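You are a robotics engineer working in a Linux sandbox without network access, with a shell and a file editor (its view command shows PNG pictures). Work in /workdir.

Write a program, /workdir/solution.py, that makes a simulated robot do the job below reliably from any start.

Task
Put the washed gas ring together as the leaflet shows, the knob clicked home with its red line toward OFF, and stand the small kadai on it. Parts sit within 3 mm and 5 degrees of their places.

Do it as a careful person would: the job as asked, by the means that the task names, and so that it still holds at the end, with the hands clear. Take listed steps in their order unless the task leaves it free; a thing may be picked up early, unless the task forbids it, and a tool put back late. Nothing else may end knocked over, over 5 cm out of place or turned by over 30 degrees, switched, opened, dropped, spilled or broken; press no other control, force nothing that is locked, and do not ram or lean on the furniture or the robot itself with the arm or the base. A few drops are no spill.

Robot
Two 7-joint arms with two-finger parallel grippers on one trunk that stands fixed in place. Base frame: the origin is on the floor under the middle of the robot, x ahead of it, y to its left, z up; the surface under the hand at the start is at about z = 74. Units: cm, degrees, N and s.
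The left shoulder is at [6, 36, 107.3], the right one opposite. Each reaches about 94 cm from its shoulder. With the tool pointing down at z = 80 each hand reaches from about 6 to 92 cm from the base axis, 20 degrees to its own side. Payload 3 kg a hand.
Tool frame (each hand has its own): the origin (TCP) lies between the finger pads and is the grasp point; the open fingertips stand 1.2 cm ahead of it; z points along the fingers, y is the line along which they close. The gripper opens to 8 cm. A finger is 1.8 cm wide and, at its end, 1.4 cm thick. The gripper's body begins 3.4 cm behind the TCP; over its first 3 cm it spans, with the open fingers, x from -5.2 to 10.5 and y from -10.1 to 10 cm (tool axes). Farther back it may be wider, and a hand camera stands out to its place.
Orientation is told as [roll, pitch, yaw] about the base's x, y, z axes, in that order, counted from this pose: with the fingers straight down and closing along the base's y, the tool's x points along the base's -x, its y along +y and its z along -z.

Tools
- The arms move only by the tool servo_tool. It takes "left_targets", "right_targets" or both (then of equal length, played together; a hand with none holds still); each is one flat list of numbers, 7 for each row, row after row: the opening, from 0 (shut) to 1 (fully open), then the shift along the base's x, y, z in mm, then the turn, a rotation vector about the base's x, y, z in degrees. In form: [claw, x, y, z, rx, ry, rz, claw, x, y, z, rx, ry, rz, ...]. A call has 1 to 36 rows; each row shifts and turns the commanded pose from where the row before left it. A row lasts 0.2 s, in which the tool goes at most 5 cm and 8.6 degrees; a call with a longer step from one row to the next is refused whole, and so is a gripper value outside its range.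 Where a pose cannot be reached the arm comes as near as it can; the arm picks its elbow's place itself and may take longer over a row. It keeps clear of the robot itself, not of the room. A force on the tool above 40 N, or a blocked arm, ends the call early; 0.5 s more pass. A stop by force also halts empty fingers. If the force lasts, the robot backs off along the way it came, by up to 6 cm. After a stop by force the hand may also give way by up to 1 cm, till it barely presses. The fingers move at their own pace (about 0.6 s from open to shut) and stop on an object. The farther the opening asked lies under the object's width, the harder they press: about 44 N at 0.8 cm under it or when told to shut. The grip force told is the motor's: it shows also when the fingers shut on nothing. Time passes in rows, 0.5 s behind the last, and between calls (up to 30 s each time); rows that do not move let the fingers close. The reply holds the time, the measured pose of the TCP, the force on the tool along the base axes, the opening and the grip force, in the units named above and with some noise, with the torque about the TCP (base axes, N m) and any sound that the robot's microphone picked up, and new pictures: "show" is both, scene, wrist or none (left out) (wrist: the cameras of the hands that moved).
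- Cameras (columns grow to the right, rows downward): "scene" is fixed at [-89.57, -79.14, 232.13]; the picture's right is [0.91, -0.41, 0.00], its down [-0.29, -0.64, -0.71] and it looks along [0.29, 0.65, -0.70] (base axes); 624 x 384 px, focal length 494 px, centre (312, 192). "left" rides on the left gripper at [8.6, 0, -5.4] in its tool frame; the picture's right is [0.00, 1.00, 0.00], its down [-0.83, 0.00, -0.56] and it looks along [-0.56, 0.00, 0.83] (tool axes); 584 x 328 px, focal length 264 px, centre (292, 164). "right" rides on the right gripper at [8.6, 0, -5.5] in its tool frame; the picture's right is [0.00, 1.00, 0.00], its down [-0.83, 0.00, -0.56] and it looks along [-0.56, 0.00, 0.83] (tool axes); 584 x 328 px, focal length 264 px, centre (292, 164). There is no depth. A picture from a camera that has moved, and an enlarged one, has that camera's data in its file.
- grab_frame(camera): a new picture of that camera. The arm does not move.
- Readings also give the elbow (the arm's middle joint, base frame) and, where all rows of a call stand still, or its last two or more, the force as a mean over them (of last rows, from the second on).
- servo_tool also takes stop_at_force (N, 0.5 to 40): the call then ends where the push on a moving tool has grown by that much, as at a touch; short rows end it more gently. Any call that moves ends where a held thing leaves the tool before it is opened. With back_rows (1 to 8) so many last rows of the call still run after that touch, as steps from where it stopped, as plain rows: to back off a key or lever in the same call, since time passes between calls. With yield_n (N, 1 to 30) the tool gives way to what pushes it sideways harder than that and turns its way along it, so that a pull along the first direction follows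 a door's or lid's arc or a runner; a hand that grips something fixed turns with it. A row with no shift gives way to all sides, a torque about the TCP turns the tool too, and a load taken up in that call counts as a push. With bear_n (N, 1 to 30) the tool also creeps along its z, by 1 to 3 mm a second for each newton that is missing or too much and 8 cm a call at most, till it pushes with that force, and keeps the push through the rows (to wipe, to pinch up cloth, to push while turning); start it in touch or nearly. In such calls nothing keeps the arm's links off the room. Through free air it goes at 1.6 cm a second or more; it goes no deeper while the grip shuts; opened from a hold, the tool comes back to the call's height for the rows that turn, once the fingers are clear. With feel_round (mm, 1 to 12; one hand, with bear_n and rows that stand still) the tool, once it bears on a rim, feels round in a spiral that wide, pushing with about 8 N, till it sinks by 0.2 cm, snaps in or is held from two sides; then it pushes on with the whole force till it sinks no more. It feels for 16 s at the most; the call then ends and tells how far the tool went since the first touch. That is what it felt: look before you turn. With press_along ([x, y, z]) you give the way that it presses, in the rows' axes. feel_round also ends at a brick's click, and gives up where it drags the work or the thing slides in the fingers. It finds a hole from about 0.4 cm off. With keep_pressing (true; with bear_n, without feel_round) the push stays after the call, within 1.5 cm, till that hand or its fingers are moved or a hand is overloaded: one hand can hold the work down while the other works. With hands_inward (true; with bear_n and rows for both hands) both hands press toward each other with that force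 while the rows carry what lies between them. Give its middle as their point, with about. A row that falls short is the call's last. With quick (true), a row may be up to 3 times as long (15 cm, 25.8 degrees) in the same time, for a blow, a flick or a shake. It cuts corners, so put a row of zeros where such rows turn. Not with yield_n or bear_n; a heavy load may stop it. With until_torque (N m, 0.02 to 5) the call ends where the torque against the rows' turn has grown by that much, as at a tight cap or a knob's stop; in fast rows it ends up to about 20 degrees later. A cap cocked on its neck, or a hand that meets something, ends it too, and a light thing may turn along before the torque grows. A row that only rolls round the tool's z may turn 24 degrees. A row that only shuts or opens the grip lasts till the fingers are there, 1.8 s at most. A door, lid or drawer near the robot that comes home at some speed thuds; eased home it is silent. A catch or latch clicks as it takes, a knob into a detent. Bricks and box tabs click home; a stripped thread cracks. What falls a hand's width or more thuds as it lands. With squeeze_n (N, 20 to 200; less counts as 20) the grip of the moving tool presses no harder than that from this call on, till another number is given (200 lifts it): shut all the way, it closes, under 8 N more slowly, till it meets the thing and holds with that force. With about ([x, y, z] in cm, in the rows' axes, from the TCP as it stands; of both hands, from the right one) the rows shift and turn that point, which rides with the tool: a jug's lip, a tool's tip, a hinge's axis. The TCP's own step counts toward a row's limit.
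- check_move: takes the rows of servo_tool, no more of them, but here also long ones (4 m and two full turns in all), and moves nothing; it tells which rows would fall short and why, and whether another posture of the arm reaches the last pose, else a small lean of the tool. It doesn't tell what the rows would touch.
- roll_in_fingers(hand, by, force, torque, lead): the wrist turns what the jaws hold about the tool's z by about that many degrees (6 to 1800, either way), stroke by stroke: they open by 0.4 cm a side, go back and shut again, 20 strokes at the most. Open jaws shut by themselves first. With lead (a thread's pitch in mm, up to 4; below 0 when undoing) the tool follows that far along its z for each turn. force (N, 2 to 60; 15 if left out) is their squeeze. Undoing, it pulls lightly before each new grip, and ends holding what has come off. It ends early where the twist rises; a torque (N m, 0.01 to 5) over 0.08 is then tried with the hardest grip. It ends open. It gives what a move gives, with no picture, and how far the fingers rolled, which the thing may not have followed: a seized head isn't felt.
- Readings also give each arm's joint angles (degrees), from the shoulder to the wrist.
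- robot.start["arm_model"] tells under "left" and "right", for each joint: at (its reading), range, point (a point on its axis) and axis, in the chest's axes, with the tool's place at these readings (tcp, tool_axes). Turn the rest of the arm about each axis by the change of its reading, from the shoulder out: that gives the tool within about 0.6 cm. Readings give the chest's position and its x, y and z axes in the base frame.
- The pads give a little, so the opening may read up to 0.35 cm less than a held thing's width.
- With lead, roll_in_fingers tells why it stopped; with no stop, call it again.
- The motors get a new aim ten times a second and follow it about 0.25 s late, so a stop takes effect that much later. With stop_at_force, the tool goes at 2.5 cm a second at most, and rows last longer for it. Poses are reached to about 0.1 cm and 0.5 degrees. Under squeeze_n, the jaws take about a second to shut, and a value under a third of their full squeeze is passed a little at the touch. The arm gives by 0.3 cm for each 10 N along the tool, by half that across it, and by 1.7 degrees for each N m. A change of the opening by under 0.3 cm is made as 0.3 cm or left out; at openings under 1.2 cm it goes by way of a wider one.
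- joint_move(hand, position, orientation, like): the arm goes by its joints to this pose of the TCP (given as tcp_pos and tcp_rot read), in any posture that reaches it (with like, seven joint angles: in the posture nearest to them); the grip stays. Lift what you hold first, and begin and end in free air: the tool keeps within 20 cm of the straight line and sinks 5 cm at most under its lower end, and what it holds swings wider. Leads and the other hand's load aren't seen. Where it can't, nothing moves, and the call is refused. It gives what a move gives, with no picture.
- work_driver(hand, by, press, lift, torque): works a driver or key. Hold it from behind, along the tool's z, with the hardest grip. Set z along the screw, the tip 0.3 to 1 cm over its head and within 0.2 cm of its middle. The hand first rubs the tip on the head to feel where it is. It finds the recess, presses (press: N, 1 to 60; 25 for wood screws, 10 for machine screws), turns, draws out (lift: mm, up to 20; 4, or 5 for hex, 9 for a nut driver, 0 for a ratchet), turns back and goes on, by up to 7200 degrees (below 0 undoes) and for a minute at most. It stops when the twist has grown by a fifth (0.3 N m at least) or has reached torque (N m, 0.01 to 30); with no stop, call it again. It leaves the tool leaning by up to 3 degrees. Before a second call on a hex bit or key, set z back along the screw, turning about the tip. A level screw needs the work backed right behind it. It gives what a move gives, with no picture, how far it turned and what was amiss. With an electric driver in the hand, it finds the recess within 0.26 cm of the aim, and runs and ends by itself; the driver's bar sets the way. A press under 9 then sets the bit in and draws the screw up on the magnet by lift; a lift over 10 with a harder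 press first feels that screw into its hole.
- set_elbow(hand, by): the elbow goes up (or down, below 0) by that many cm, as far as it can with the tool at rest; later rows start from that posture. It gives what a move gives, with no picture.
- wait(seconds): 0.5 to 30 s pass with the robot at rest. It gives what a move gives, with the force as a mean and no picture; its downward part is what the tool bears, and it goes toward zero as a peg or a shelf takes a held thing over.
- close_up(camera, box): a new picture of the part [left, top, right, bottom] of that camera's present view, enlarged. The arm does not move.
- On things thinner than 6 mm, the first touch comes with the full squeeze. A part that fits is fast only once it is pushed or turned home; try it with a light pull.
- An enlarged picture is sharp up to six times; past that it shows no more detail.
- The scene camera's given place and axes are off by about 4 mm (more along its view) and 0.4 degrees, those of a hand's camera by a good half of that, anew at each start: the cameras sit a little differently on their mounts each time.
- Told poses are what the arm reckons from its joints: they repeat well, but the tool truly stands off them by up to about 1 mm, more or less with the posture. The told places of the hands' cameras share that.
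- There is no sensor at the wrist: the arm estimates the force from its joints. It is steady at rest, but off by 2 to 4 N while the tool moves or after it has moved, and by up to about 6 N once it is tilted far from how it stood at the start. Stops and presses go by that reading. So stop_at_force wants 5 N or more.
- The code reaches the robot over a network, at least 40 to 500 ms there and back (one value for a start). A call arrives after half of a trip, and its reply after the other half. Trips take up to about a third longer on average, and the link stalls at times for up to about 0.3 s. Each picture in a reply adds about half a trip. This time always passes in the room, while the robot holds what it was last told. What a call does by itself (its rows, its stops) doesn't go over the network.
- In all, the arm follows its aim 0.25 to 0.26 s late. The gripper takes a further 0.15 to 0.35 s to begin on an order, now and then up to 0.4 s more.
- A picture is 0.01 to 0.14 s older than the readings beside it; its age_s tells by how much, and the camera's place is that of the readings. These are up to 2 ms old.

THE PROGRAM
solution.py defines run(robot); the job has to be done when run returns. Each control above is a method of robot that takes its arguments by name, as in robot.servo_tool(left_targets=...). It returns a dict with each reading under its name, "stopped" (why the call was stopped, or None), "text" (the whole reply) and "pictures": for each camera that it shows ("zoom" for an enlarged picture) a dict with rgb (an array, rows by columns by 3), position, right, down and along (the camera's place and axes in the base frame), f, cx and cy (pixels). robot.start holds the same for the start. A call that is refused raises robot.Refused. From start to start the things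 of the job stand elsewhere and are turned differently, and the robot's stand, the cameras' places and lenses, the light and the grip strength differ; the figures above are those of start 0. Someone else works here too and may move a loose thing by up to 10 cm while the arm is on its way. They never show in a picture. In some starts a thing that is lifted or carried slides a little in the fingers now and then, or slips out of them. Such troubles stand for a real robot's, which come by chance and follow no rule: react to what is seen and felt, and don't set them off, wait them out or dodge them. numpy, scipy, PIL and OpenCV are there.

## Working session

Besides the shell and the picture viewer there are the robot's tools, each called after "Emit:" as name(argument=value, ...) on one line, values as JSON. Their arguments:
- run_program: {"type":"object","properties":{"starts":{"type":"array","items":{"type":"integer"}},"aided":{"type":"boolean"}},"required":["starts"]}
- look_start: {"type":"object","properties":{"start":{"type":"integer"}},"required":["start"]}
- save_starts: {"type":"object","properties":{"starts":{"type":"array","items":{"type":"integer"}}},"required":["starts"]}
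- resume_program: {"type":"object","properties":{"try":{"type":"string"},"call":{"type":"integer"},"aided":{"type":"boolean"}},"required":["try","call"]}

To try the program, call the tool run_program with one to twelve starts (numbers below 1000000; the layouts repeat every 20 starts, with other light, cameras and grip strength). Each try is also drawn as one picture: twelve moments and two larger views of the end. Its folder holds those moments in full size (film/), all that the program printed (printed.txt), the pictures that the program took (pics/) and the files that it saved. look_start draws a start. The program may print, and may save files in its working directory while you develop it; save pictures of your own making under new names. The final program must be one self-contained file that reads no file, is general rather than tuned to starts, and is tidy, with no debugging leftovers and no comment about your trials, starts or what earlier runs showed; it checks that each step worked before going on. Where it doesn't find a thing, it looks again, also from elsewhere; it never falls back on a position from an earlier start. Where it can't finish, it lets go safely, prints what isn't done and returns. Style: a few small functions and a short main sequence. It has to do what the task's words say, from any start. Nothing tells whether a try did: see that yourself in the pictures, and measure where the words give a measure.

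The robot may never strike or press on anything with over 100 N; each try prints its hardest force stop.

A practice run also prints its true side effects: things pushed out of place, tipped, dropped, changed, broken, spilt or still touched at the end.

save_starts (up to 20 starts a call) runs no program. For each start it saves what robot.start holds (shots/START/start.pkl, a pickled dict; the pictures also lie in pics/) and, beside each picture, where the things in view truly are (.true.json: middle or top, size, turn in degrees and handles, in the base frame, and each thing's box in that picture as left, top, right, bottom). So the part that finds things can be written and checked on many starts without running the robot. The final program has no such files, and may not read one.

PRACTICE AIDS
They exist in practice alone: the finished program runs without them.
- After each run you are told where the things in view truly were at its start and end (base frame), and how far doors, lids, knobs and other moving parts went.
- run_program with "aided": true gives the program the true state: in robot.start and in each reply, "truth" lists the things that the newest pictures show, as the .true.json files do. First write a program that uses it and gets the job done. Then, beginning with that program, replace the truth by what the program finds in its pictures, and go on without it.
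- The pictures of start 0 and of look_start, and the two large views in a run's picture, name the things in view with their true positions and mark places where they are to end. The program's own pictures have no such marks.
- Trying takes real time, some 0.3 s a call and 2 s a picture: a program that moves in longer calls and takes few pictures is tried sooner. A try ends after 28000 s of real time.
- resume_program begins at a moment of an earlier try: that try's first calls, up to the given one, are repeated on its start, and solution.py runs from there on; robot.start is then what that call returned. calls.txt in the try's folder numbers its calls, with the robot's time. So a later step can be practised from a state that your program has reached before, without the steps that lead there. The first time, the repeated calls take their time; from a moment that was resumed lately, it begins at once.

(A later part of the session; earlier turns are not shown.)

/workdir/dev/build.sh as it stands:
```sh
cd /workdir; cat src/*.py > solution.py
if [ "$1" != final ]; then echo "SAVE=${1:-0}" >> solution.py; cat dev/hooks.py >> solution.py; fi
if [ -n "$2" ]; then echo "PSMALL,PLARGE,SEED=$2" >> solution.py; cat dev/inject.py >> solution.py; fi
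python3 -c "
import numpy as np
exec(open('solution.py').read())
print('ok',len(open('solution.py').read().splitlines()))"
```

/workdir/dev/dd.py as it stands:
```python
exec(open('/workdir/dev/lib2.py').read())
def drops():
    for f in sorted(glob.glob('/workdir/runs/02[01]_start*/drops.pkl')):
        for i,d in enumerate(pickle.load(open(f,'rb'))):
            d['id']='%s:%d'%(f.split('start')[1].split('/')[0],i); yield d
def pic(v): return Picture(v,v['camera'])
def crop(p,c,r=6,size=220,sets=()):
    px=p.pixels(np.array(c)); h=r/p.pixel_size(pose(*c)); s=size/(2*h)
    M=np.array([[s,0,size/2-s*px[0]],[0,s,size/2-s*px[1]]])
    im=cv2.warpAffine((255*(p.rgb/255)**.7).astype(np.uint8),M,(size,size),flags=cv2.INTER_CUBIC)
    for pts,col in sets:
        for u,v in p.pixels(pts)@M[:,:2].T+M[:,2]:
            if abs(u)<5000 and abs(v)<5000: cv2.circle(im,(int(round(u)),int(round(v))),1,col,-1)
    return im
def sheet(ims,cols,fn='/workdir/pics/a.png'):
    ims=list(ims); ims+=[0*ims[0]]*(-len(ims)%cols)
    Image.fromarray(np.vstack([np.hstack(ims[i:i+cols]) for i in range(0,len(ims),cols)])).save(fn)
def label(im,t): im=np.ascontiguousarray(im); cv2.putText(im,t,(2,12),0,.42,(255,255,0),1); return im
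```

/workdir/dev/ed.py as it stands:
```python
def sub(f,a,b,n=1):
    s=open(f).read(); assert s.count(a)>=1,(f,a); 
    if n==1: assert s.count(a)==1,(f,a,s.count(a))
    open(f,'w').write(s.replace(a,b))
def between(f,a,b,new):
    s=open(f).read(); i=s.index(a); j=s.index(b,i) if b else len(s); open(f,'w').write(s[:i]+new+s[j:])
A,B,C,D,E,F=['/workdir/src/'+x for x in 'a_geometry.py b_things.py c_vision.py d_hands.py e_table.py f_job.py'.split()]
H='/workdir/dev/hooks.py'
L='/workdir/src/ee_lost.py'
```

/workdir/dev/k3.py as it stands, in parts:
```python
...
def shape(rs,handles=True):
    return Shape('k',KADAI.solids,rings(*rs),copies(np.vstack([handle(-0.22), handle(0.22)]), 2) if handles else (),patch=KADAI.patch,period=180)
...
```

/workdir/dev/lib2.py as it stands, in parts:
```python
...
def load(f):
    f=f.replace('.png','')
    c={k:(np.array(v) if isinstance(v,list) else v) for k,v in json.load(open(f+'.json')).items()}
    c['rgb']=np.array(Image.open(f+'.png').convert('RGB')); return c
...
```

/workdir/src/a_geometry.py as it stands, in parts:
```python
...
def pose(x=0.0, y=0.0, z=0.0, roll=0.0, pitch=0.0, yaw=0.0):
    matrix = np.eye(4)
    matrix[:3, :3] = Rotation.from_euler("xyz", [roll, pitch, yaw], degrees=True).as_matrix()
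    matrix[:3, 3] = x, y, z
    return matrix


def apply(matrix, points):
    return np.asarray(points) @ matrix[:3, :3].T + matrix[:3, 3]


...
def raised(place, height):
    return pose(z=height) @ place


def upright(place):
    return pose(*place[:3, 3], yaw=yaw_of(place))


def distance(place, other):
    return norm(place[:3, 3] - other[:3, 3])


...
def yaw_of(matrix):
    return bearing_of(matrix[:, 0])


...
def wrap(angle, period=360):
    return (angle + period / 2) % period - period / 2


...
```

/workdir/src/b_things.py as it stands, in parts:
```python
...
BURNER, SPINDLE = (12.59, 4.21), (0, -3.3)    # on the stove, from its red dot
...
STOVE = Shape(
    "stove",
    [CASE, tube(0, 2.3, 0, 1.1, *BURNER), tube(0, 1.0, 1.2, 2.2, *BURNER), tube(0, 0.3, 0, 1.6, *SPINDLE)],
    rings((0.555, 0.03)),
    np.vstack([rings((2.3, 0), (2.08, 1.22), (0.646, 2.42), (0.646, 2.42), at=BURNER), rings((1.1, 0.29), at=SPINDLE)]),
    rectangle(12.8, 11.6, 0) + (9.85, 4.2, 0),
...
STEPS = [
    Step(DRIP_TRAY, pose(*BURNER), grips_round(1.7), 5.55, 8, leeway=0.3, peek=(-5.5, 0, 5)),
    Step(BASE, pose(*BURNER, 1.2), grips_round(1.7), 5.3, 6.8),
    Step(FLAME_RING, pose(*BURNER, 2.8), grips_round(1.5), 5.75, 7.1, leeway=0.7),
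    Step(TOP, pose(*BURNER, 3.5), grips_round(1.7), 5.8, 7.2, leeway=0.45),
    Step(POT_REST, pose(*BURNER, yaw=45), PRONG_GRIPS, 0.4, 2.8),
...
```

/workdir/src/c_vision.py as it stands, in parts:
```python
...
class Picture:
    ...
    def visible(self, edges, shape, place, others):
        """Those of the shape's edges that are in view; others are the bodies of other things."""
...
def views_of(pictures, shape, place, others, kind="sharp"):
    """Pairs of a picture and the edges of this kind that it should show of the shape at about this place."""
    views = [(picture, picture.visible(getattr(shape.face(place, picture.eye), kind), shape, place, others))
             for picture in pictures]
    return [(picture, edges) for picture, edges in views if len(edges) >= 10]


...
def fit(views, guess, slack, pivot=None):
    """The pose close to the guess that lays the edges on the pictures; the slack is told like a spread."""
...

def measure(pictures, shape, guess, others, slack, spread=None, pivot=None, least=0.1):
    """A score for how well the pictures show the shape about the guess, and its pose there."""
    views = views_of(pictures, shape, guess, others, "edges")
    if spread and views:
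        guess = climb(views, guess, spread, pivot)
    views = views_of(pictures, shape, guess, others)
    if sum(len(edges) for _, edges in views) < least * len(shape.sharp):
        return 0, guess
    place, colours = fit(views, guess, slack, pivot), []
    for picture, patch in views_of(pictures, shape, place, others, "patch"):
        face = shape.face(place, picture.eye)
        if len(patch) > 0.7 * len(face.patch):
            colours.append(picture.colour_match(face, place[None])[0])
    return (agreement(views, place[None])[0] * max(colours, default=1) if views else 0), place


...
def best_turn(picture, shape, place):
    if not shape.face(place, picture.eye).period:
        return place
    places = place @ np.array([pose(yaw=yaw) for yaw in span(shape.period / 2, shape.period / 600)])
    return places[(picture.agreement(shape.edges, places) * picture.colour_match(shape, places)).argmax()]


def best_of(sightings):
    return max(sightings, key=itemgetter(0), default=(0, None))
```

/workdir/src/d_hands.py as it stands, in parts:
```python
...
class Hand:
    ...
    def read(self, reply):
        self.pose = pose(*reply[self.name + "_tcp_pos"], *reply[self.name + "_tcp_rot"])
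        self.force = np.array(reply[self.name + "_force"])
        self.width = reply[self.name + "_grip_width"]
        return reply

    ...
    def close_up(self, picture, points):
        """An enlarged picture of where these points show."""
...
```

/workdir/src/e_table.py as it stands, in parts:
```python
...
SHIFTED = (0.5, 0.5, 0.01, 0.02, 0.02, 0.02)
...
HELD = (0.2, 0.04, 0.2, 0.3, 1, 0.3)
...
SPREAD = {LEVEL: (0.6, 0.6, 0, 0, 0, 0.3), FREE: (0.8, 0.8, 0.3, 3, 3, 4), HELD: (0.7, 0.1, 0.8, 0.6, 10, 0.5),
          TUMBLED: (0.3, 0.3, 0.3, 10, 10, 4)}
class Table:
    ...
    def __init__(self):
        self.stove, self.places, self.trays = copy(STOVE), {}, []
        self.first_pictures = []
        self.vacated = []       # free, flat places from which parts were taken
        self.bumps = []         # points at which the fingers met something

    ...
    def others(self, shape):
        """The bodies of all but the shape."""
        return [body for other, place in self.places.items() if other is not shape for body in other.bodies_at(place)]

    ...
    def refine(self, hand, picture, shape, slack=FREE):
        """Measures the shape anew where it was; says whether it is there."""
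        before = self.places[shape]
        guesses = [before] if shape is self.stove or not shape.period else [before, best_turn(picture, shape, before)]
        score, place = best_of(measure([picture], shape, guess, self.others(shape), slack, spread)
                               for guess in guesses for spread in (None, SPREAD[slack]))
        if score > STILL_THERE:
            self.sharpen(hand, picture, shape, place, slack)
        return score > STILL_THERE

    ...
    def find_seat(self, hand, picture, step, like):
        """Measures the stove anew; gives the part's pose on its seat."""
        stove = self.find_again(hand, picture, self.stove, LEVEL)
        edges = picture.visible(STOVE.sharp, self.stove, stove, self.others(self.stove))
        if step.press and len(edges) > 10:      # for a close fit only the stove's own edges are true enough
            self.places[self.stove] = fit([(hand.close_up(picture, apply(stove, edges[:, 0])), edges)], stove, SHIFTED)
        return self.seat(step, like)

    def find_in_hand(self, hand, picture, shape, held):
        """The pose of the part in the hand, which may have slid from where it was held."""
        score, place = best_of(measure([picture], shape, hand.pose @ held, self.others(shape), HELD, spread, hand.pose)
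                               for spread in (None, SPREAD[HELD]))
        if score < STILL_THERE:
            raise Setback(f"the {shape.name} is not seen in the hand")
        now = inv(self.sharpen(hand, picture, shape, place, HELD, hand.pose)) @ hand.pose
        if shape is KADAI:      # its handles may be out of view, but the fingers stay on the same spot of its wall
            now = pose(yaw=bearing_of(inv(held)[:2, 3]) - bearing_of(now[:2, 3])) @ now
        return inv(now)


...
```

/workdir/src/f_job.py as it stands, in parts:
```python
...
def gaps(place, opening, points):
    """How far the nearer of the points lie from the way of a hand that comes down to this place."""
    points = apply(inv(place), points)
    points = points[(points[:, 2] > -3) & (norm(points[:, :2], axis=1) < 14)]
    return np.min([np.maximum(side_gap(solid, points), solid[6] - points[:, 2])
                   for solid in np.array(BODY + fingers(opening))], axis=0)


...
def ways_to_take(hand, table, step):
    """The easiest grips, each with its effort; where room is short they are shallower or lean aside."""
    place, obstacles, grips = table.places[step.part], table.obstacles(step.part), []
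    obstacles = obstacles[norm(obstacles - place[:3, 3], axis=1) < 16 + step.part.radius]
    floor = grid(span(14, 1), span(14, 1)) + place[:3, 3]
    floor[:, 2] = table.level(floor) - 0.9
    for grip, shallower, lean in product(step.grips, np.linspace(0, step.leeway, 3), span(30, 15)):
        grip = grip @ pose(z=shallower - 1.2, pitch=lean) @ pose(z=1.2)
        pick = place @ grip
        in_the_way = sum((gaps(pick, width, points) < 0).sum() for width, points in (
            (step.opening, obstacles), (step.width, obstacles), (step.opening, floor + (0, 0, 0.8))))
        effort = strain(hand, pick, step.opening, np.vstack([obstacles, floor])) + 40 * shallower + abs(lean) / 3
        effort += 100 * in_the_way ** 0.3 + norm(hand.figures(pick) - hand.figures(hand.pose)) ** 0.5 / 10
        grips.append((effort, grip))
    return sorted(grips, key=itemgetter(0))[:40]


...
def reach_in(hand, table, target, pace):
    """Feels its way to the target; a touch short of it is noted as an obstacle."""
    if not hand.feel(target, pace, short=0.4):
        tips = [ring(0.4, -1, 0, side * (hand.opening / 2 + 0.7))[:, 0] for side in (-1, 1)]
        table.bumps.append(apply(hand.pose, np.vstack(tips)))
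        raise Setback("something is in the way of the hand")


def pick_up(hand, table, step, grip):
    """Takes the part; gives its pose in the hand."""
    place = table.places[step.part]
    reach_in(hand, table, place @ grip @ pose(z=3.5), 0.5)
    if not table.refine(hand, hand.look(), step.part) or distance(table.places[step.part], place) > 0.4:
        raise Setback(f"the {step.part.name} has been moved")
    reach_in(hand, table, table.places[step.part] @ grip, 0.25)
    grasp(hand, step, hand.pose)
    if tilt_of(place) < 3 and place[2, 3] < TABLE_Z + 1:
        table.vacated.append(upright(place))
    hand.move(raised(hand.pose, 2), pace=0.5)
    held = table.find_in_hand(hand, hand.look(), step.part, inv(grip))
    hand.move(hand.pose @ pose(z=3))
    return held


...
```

```bash
cd /workdir; cp -r src src_v26; python3 dev/dec.py; cat dev/dd2.py; cat dev/lib2.py
```

```text
start20 l l [[-0.13, 0.01], [-0.17, 0.02], [-0.03, 0.04], [0.01, -0.13], [-0.13, -0.14], [-0.08, 0.03]] 0
start23 l l [[0.03, 0.01], [0.02, 0.03], [-0.01, -0.01], [0.02, -0.01], [0.05, 0.03], [0.07, -0.0]] 0
start28 l l [[0.09, -0.07], [0.13, -0.1], [0.06, 0.02], [0.12, 0.08], [0.2, -0.04], [0.06, -0.05]] 0
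start29 l l [[-0.02, 0.03], [0.04, 0.03], [0.06, 0.02], [0.03, -0.03], [0.01, -0.02], [0.08, 0.02]] 0
start34 l l [[0.05, 0.01], [-0.0, -0.01], [0.06, -0.0], [0.08, 0.01], [0.01, 0.0], [0.04, 0.0]] 0
start35 l l [[0.0, -0.0], [-0.06, 0.02], [0.03, 0.04], [0.0, -0.02], [-0.09, -0.04], [0.02, -0.01]] 0
start37 l l [[0.01, 0.07], [-0.01, 0.08], [-0.07, 0.05], [0.04, 0.05], [0.1, 0.08], [-0.03, 0.03]] 0
start38 l l [[-0.11, 0.11], [-0.24, 0.22], [0.01, 0.02], [0.13, 0.08], [-0.12, 0.28], [-0.03, -0.02]] -0
start39 l l [[-0.02, 0.08], [0.08, 0.08], [0.04, 0.03], [-0.02, -0.04], [0.02, 0.01], [0.04, 0.08]] -0
start41 l l [[-0.0, -0.02], [-0.12, 0.04], [-0.01, 0.04], [-0.05, 0.0], [-0.16, 0.0], [0.03, 0.09]] -0
start42 l l [[0.06, 0.01], [0.07, 0.01], [0.08, 0.02], [0.05, 0.04], [0.04, 0.04], [0.08, -0.07]] 0
start44 l l [[0.05, 0.02], [0.08, 0.02], [0.04, 0.06], [0.05, -0.01], [0.09, -0.06], [0.05, 0.02]] 0
pot rest early, local, inhand, release, final, seen
mean [-0.    0.02 -0.01  0.04  0.02  0.03  0.04  0.    0.    0.01  0.03  0.01] 
rms  [0.06 0.05 0.11 0.08 0.05 0.03 0.06 0.06 0.1  0.1  0.06 0.05]
start20 l l [[-0.13, 0.04], [-0.27, -0.0], [-0.07, 0.11], [0.13, 0.05], [-0.07, -0.06], [-0.28, 0.08]] 18
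start23 r l [[-0.01, -0.03], [-0.0, -0.12], [0.02, 0.03], [0.06, -0.0], [0.03, -0.15], [-0.09, 0.05]] -18
start28 r l [[-0.08, -0.08], [-0.08, -0.21], [-0.04, -0.01], [0.03, -0.07], [-0.01, -0.28], [-0.1, 0.04]] -19
start29 l l [[0.0, 0.03], [0.06, -0.01], [-0.02, 0.03], [0.03, -0.08], [0.11, -0.11], [-0.09, 0.04]] 18
start34 r l [[-0.0, -0.05], [0.04, -0.06], [-0.02, -0.01], [-0.06, 0.03], [0.0, -0.01], [-0.07, -0.01]] -18
start35 l l [[0.0, 0.0], [-0.05, -0.04], [-0.04, 0.03], [-0.13, 0.1], [-0.13, 0.04], [0.05, -0.07]] 18
start37 r l [[0.07, -0.02], [-0.02, -0.1], [0.05, 0.11], [-0.01, 0.14], [-0.08, -0.07], [-0.03, 0.02]] -18
start38 l l [[-0.08, 0.13], [-0.15, 0.32], [0.01, -0.02], [-0.04, 0.0], [-0.2, 0.34], [-0.07, 0.02]] 18
start39 l l [[-0.03, 0.08], [0.01, 0.11], [0.02, -0.09], [0.01, -0.05], [-0.0, 0.15], [-0.05, 0.02]] 18
start41 l l [[-0.0, -0.02], [-0.09, 0.08], [-0.01, 0.02], [-0.01, -0.0], [-0.09, 0.06], [-0.07, 0.03]] 18
start42 l l [[0.02, 0.05], [0.03, 0.06], [0.01, 0.03], [0.07, 0.03], [0.09, 0.06], [-0.01, -0.02]] 18
start44 l l [[0.03, 0.04], [0.07, 0.1], [0.09, 0.02], [0.03, -0.05], [0.01, 0.04], [0.07, -0.03]] 18
kadai early, local, inhand, release, final, seen
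mean [-0.02  0.01 -0.04  0.01 -0.    0.02  0.01  0.01 -0.03  0.   -0.06  0.01] 
rms  [0.06 0.06 0.1  0.13 0.04 0.05 0.06 0.06 0.09 0.15 0.1  0.04]
exec(open('/workdir/dev/dd.py').read())
def pic(v): return Picture(v,v['camera'],[(fingers(v['width']),v['hand'])])
HEIGHT={'burner base':2.2,'flame ring':1.3,'burner top':1.45,'knob':2.44,'drip tray':1.1,'pot rest':6,'kadai':6.1}
def table_of(d):
    t=Table(); t.trays=d['trays']
    for st in STEPS:
        if st.part.name in d['fitted']: t.stove.attach(st.part,st.seat)
    t.places[t.stove]=d['places']['stove']
    for n,r in d['all'].items():
        if n in ('stove',d['name']) or n in d['fitted']: continue
        c=r['centre']; s=NAMES[n]
        t.places[s]=pose(c[0],c[1],c[2]-HEIGHT[n]/2,yaw=r['yaw']+90+{'pot rest':45,'knob':90}.get(n,0))
    return t
import sys,glob,json,pickle,time
from PIL import Image
exec(''.join(open(f).read() for f in sorted(glob.glob('/workdir/src/*.py'))))
NAMES={s.name:s for s in [STOVE,*SEARCH_ORDER]}
def overlay(p,sets,scale=2,gamma=.7):
    im=cv2.resize((255*(p.rgb/255)**gamma).astype(np.uint8),None,fx=scale,fy=scale,interpolation=cv2.INTER_CUBIC)
    for pts,col in sets:
        for u,v in (p.pixels(pts)+.5)*scale-.5:
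            if abs(u)<5000 and abs(v)<5000: cv2.circle(im,(int(round(u)),int(round(v))),1,col,-1)
    return im
def F(T): return '[%.2f %.2f %.2f | %.2f %.2f %.2f]'%(*T[:3,3],*Rotation.from_matrix(T[:3,:3]).as_euler('xyz',degrees=True))
def load(f):
    f=f.replace('.png','')
    c={k:(np.array(v) if isinstance(v,list) else v) for k,v in json.load(open(f+'.json')).items()}
    c['rgb']=np.array(Image.open(f+'.png').convert('RGB')); return c
def told(d):
    M=np.eye(4); M[:3]=np.column_stack([d['right'],d['down'],d['along'],d['position']]); return M
```

```bash
cd /workdir; cat > dev/dec2.py <<'E'
exec(open('/workdir/dev/lib2.py').read())
import collections
np.set_printoptions(precision=2,suppress=True,linewidth=200)
Bu=np.array([*BURNER,0]); 
for part in ('pot rest','kadai'):
  R=collections.defaultdict(list)
  for d in sorted(glob.glob('/workdir/runs/026_*')):
    L=pickle.load(open(d+'/log.pkl','rb'))
    st=[e for e in L if e['name']=='stove']; n={'pot rest':4,'kadai':6}[part]
    T=st[0]['truth'][0]; tb=apply(T,Bu)
    errs=np.array([apply(e['result'],Bu)-tb for e in st]); k=np.array([len(e['fitted']) for e in st])
    cur=[i for i,e in enumerate(st) if len(e['fitted'])==n][-1]
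    fin=[e for e in L if e['name']==part][-1]
    final=fin['truth'][0][:3,3]-tb; base=final-errs[cur]
    if part=='kadai': print(d[-7:],[(int(a),e[:2].round(2).tolist()) for a,e in zip(k,errs)], np.array([wrap(yaw_of(e['result'])-yaw_of(T)) for e in st]))
    V=dict(local=errs[cur],early=errs[k<4].mean(0),all=errs[:cur+1].mean(0),med=np.median(errs[:cur+1],0),first=errs[0],two=errs[k<2].mean(0),zero=0*errs[0],e_l=errs[(k<4)|(np.arange(len(k))==cur)].mean(0))
    for n,v in V.items(): R[n].append(norm((base+v)[:2]))
  for n,v in R.items(): print(part,n,'rms %.3f'%np.sqrt(np.mean(np.square(v))),np.sort(v)[-3:])
E
python3 dev/dec2.py
```

```text
pot rest local rms 0.141 [0.19 0.2  0.31]
pot rest early rms 0.107 [0.15 0.17 0.18]
pot rest all rms 0.109 [0.16 0.18 0.19]
pot rest med rms 0.110 [0.16 0.18 0.19]
pot rest first rms 0.101 [0.14 0.14 0.19]
pot rest two rms 0.101 [0.13 0.14 0.14]
pot rest zero rms 0.087 [0.11 0.13 0.17]
pot rest e_l rms 0.109 [0.16 0.18 0.19]
start20 [(0, [-0.04, 0.09]), (1, [-0.06, 0.12]), (2, [-0.09, 0.11]), (3, [-0.16, 0.09]), (4, [-0.1, 0.14]), (5, [-0.29, 0.03]), (5, [-0.26, 0.01]), (5, [-0.26, 0.04]), (6, [-0.22, 0.14])] [-0.07 -0.1   0.04  0.02  0.23  0.4   0.25  0.25 -0.06]
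start23 [(0, [-0.0, -0.03]), (1, [0.04, -0.04]), (2, [0.04, 0.01]), (3, [0.02, -0.01]), (4, [0.04, 0.0]), (5, [-0.07, -0.03]), (6, [0.11, -0.05])] [0.02 0.09 0.16 0.97 0.23 0.19 0.92]
start28 [(0, [0.02, -0.09]), (1, [0.01, -0.09]), (2, [0.03, -0.13]), (3, [0.03, -0.12]), (4, [0.05, -0.16]), (5, [0.07, -0.26]), (6, [0.14, -0.18])] [-0.56 -0.29 -0.49 -0.44 -0.5  -1.02 -0.51]
start29 [(0, [0.04, 0.01]), (1, [-0.01, 0.0]), (2, [0.01, 0.06]), (3, [-0.02, 0.06]), (4, [0.05, -0.0]), (5, [0.02, 0.01]), (6, [0.06, -0.01])] [ 0.02 -0.11 -0.13 -0.28 -0.02 -0.12 -0.1 ]
start34 [(0, [0.03, -0.02]), (1, [0.07, -0.05]), (2, [0.05, -0.01]), (3, [0.03, -0.04]), (4, [-0.01, -0.0]), (5, [0.04, -0.04]), (6, [0.07, -0.0])] [-0.09 -0.09 -0.06 -0.07  0.49  0.13 -0.15]
start35 [(0, [0.03, -0.04]), (1, [0.0, -0.02]), (2, [0.0, 0.03]), (3, [-0.03, 0.01]), (4, [-0.03, 0.06]), (5, [-0.23, 0.16]), (6, [-0.05, 0.04])] [-0.1   0.06  0.29  0.06  0.54  0.5   0.5 ]
start37 [(0, [-0.0, 0.09]), (1, [0.03, -0.02]), (2, [0.07, 0.06]), (2, [0.08, 0.06]), (3, [0.07, 0.07]), (4, [0.04, 0.06]), (5, [0.05, -0.03]), (6, [0.08, -0.06])] [ 0.08  0.15 -0.17 -0.02  0.12  0.17 -0.04 -0.22]
start38 [(0, [-0.04, 0.09]), (1, [0.03, 0.12]), (2, [0.02, 0.17]), (3, [0.01, 0.19]), (3, [-0.04, 0.19]), (4, [-0.02, 0.33]), (5, [-0.12, 0.17]), (6, [0.04, 0.34])] [0.12 0.19 0.38 0.09 0.55 0.99 0.72 0.98]
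start39 [(0, [0.04, 0.03]), (1, [0.02, 0.08]), (2, [0.07, 0.14]), (3, [0.03, 0.04]), (4, [0.11, 0.01]), (5, [0.04, 0.01]), (6, [0.09, 0.07])] [0.06 0.21 0.38 0.55 0.11 0.04 0.29]
start41 [(0, [-0.13, -0.02]), (1, [-0.02, -0.0]), (2, [0.02, -0.0]), (3, [0.07, -0.02]), (4, [-0.06, 0.11]), (5, [-0.02, 0.19]), (6, [0.0, 0.12])] [ 1.87  0.48  0.55  0.55  0.1  -0.11 -0.28]
start42 [(0, [0.09, -0.03]), (1, [0.02, -0.02]), (2, [0.04, -0.01]), (3, [0.05, -0.03]), (4, [0.06, -0.03]), (5, [0.08, -0.08]), (6, [0.06, -0.03])] [0.19 0.4  0.18 0.15 0.25 0.16 0.31]
start44 [(0, [0.1, -0.01]), (1, [0.11, -0.02]), (2, [0.0, -0.02]), (3, [-0.02, -0.01]), (4, [0.08, -0.04]), (5, [0.08, -0.13]), (6, [0.12, -0.04])] [-0.51 -0.44  0.13  0.11 -0.11 -0.7  -0.31]
kadai local rms 0.174 [0.15 0.28 0.39]
kadai early rms 0.099 [0.12 0.14 0.2 ]
kadai all rms 0.117 [0.14 0.18 0.25]
kadai med rms 0.109 [0.14 0.16 0.23]
kadai first rms 0.104 [0.13 0.15 0.15]
kadai two rms 0.096 [0.11 0.13 0.15]
kadai zero rms 0.093 [0.11 0.12 0.2 ]
kadai e_l rms 0.108 [0.13 0.17 0.23]
```

```bash
cd /workdir; cat > dev/own.py <<'E'
exec(open('/workdir/dev/lib2.py').read())
for step in STEPS:
    out=[]
    for lean in (0,15,30):
        out.append([max(int((gaps(g@pose(z=sh-1.2,pitch=s*lean)@pose(z=1.2),step.width+0.5,step.part.points)<0).sum()) for g in step.grips for s in (1,-1)) for sh in np.linspace(0,step.leeway,3)])
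    print(step.part.name,out)
E
python3 dev/own.py
```

```text
drip tray [[0, 0, 0], [0, 0, 0], [2, 0, 0]]
burner base [[0, 0, 0], [0, 0, 0], [0, 0, 0]]
flame ring [[0, 0, 0], [0, 0, 0], [0, 0, 0]]
burner top [[0, 0, 0], [0, 0, 0], [0, 0, 0]]
pot rest [[0, 0, 0], [0, 0, 0], [0, 0, 0]]
knob [[0, 0, 0], [0, 0, 0], [6, 0, 0]]
kadai [[0, 0, 0], [0, 0, 0], [24, 17, 12]]
```

```bash
cd /workdir; sed -i 's/pose(z=1.2),step.width/pose(z=1.0),step.width/' dev/own.py; python3 dev/own.py
cat > /tmp/e.py <<'E'
exec(open('/workdir/dev/ed.py').read())
sub(F,'''        in_the_way = sum((gaps(pick, width, points) < 0).sum() for width, points in (
            (step.opening, obstacles), (step.width, obstacles), (step.opening, floor + (0, 0, 0.8))))
''','''        in_the_way = sum((gaps(pick, width, points) < 0).sum() for width, points in (
            (step.opening, obstacles), (step.width, obstacles), (step.opening, floor + (0, 0, 0.8)),
            (step.width + 0.5, apply(raised(place, 0.2), step.part.points))))
''')
sub(F,'''    reach_in(hand, table, table.places[step.part] @ grip, 0.25)
''','''    place[:3, 3] = table.places[step.part][:3, 3]       # its turn was seen better from farther back
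    reach_in(hand, table, place @ grip, 0.25)
''')
sub(E,'''        guesses = [before] if shape is self.stove or not shape.period else [before, best_turn(picture, shape, before)]
        score, place = best_of(measure([picture], shape, guess, self.others(shape), slack, spread)
                               for guess in guesses for spread in (None, SPREAD[slack]))
''','''        score, place = max((measure([picture], shape, before, others, slack, spread) for spread in (None, SPREAD[slack])),
                           key=lambda sighting: sighting[0] - 0.15 * distance(sighting[1], before))
        if shape.period and shape is not self.stove:
            turned = measure([picture], shape, best_turn(picture, shape, place), others, slack, SPREAD[slack])
            score, place = best_of([(score, place), turned])
''')
sub(E,'''        before = self.places[shape]
''','''        before, others = self.places[shape], self.others(shape)
''')
sub(E,'''        edges = picture.visible(STOVE.sharp, self.stove, stove, self.others(self.stove))
        if step.press and len(edges) > 10:      # for a close fit only the stove's own edges are true enough
            self.places[self.stove] = fit([(hand.close_up(picture, apply(stove, edges[:, 0])), edges)], stove, SHIFTED)
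''','''        edges = picture.visible(STOVE.sharp, self.stove, stove, self.others(self.stove))
        self.burners = [old for old in self.burners if distance(old, stove @ pose(*BURNER)) < 0.8] + [stove @ pose(*BURNER)]
        if step.press and len(edges) > 10:      # for a close fit only the stove's own edges are true enough
            self.places[self.stove] = fit([(hand.close_up(picture, apply(stove, edges[:, 0])), edges)], stove, SHIFTED)
        elif step.part.radius > 8:              # nothing guides these, and the burner showed best while it was bare
            self.places[self.stove] = upright(np.mean(self.burners[:3], axis=0)) @ inv(pose(*BURNER))
''')
sub(E,'''        self.vacated = []''','''        self.burners = []       # the sightings of the stove's burner, as long as they agree
        self.vacated = []''')
sub(C,'''    for picture, patch in views_of(pictures, shape, place, others, "patch"):''','''    for picture, patch in views_of(pictures, shape, place, others, "patch") if coloured else ():''')
sub(C,'pivot=None, least=0.1):','pivot=None, least=0.1, coloured=True):')
sub(E,'''        score, place = best_of(measure([picture], shape, hand.pose @ held, self.others(shape), HELD, spread, hand.pose)
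                               for spread in (None, SPREAD[HELD]))
''','''        guess, others = hand.pose @ held, self.others(shape)
        score, place = best_of(measure([picture], shape, guess, others, HELD, spread, hand.pose, coloured=False)
                               for spread in (None, SPREAD[HELD]))
''')
E
python3 /tmp/e.py; sh dev/build.sh 0
```

```text
drip tray [[0, 0, 0], [3, 0, 0], [4, 2, 2]]
burner base [[0, 0, 0], [0, 0, 0], [0, 0, 0]]
flame ring [[0, 0, 0], [0, 0, 0], [0, 0, 0]]
burner top [[0, 0, 0], [0, 0, 0], [0, 0, 0]]
pot rest [[0, 0, 0], [0, 0, 0], [0, 0, 0]]
knob [[0, 0, 0], [8, 0, 0], [9, 0, 0]]
kadai [[0, 0, 0], [0, 0, 0], [26, 19, 16]]
ok 1234
```

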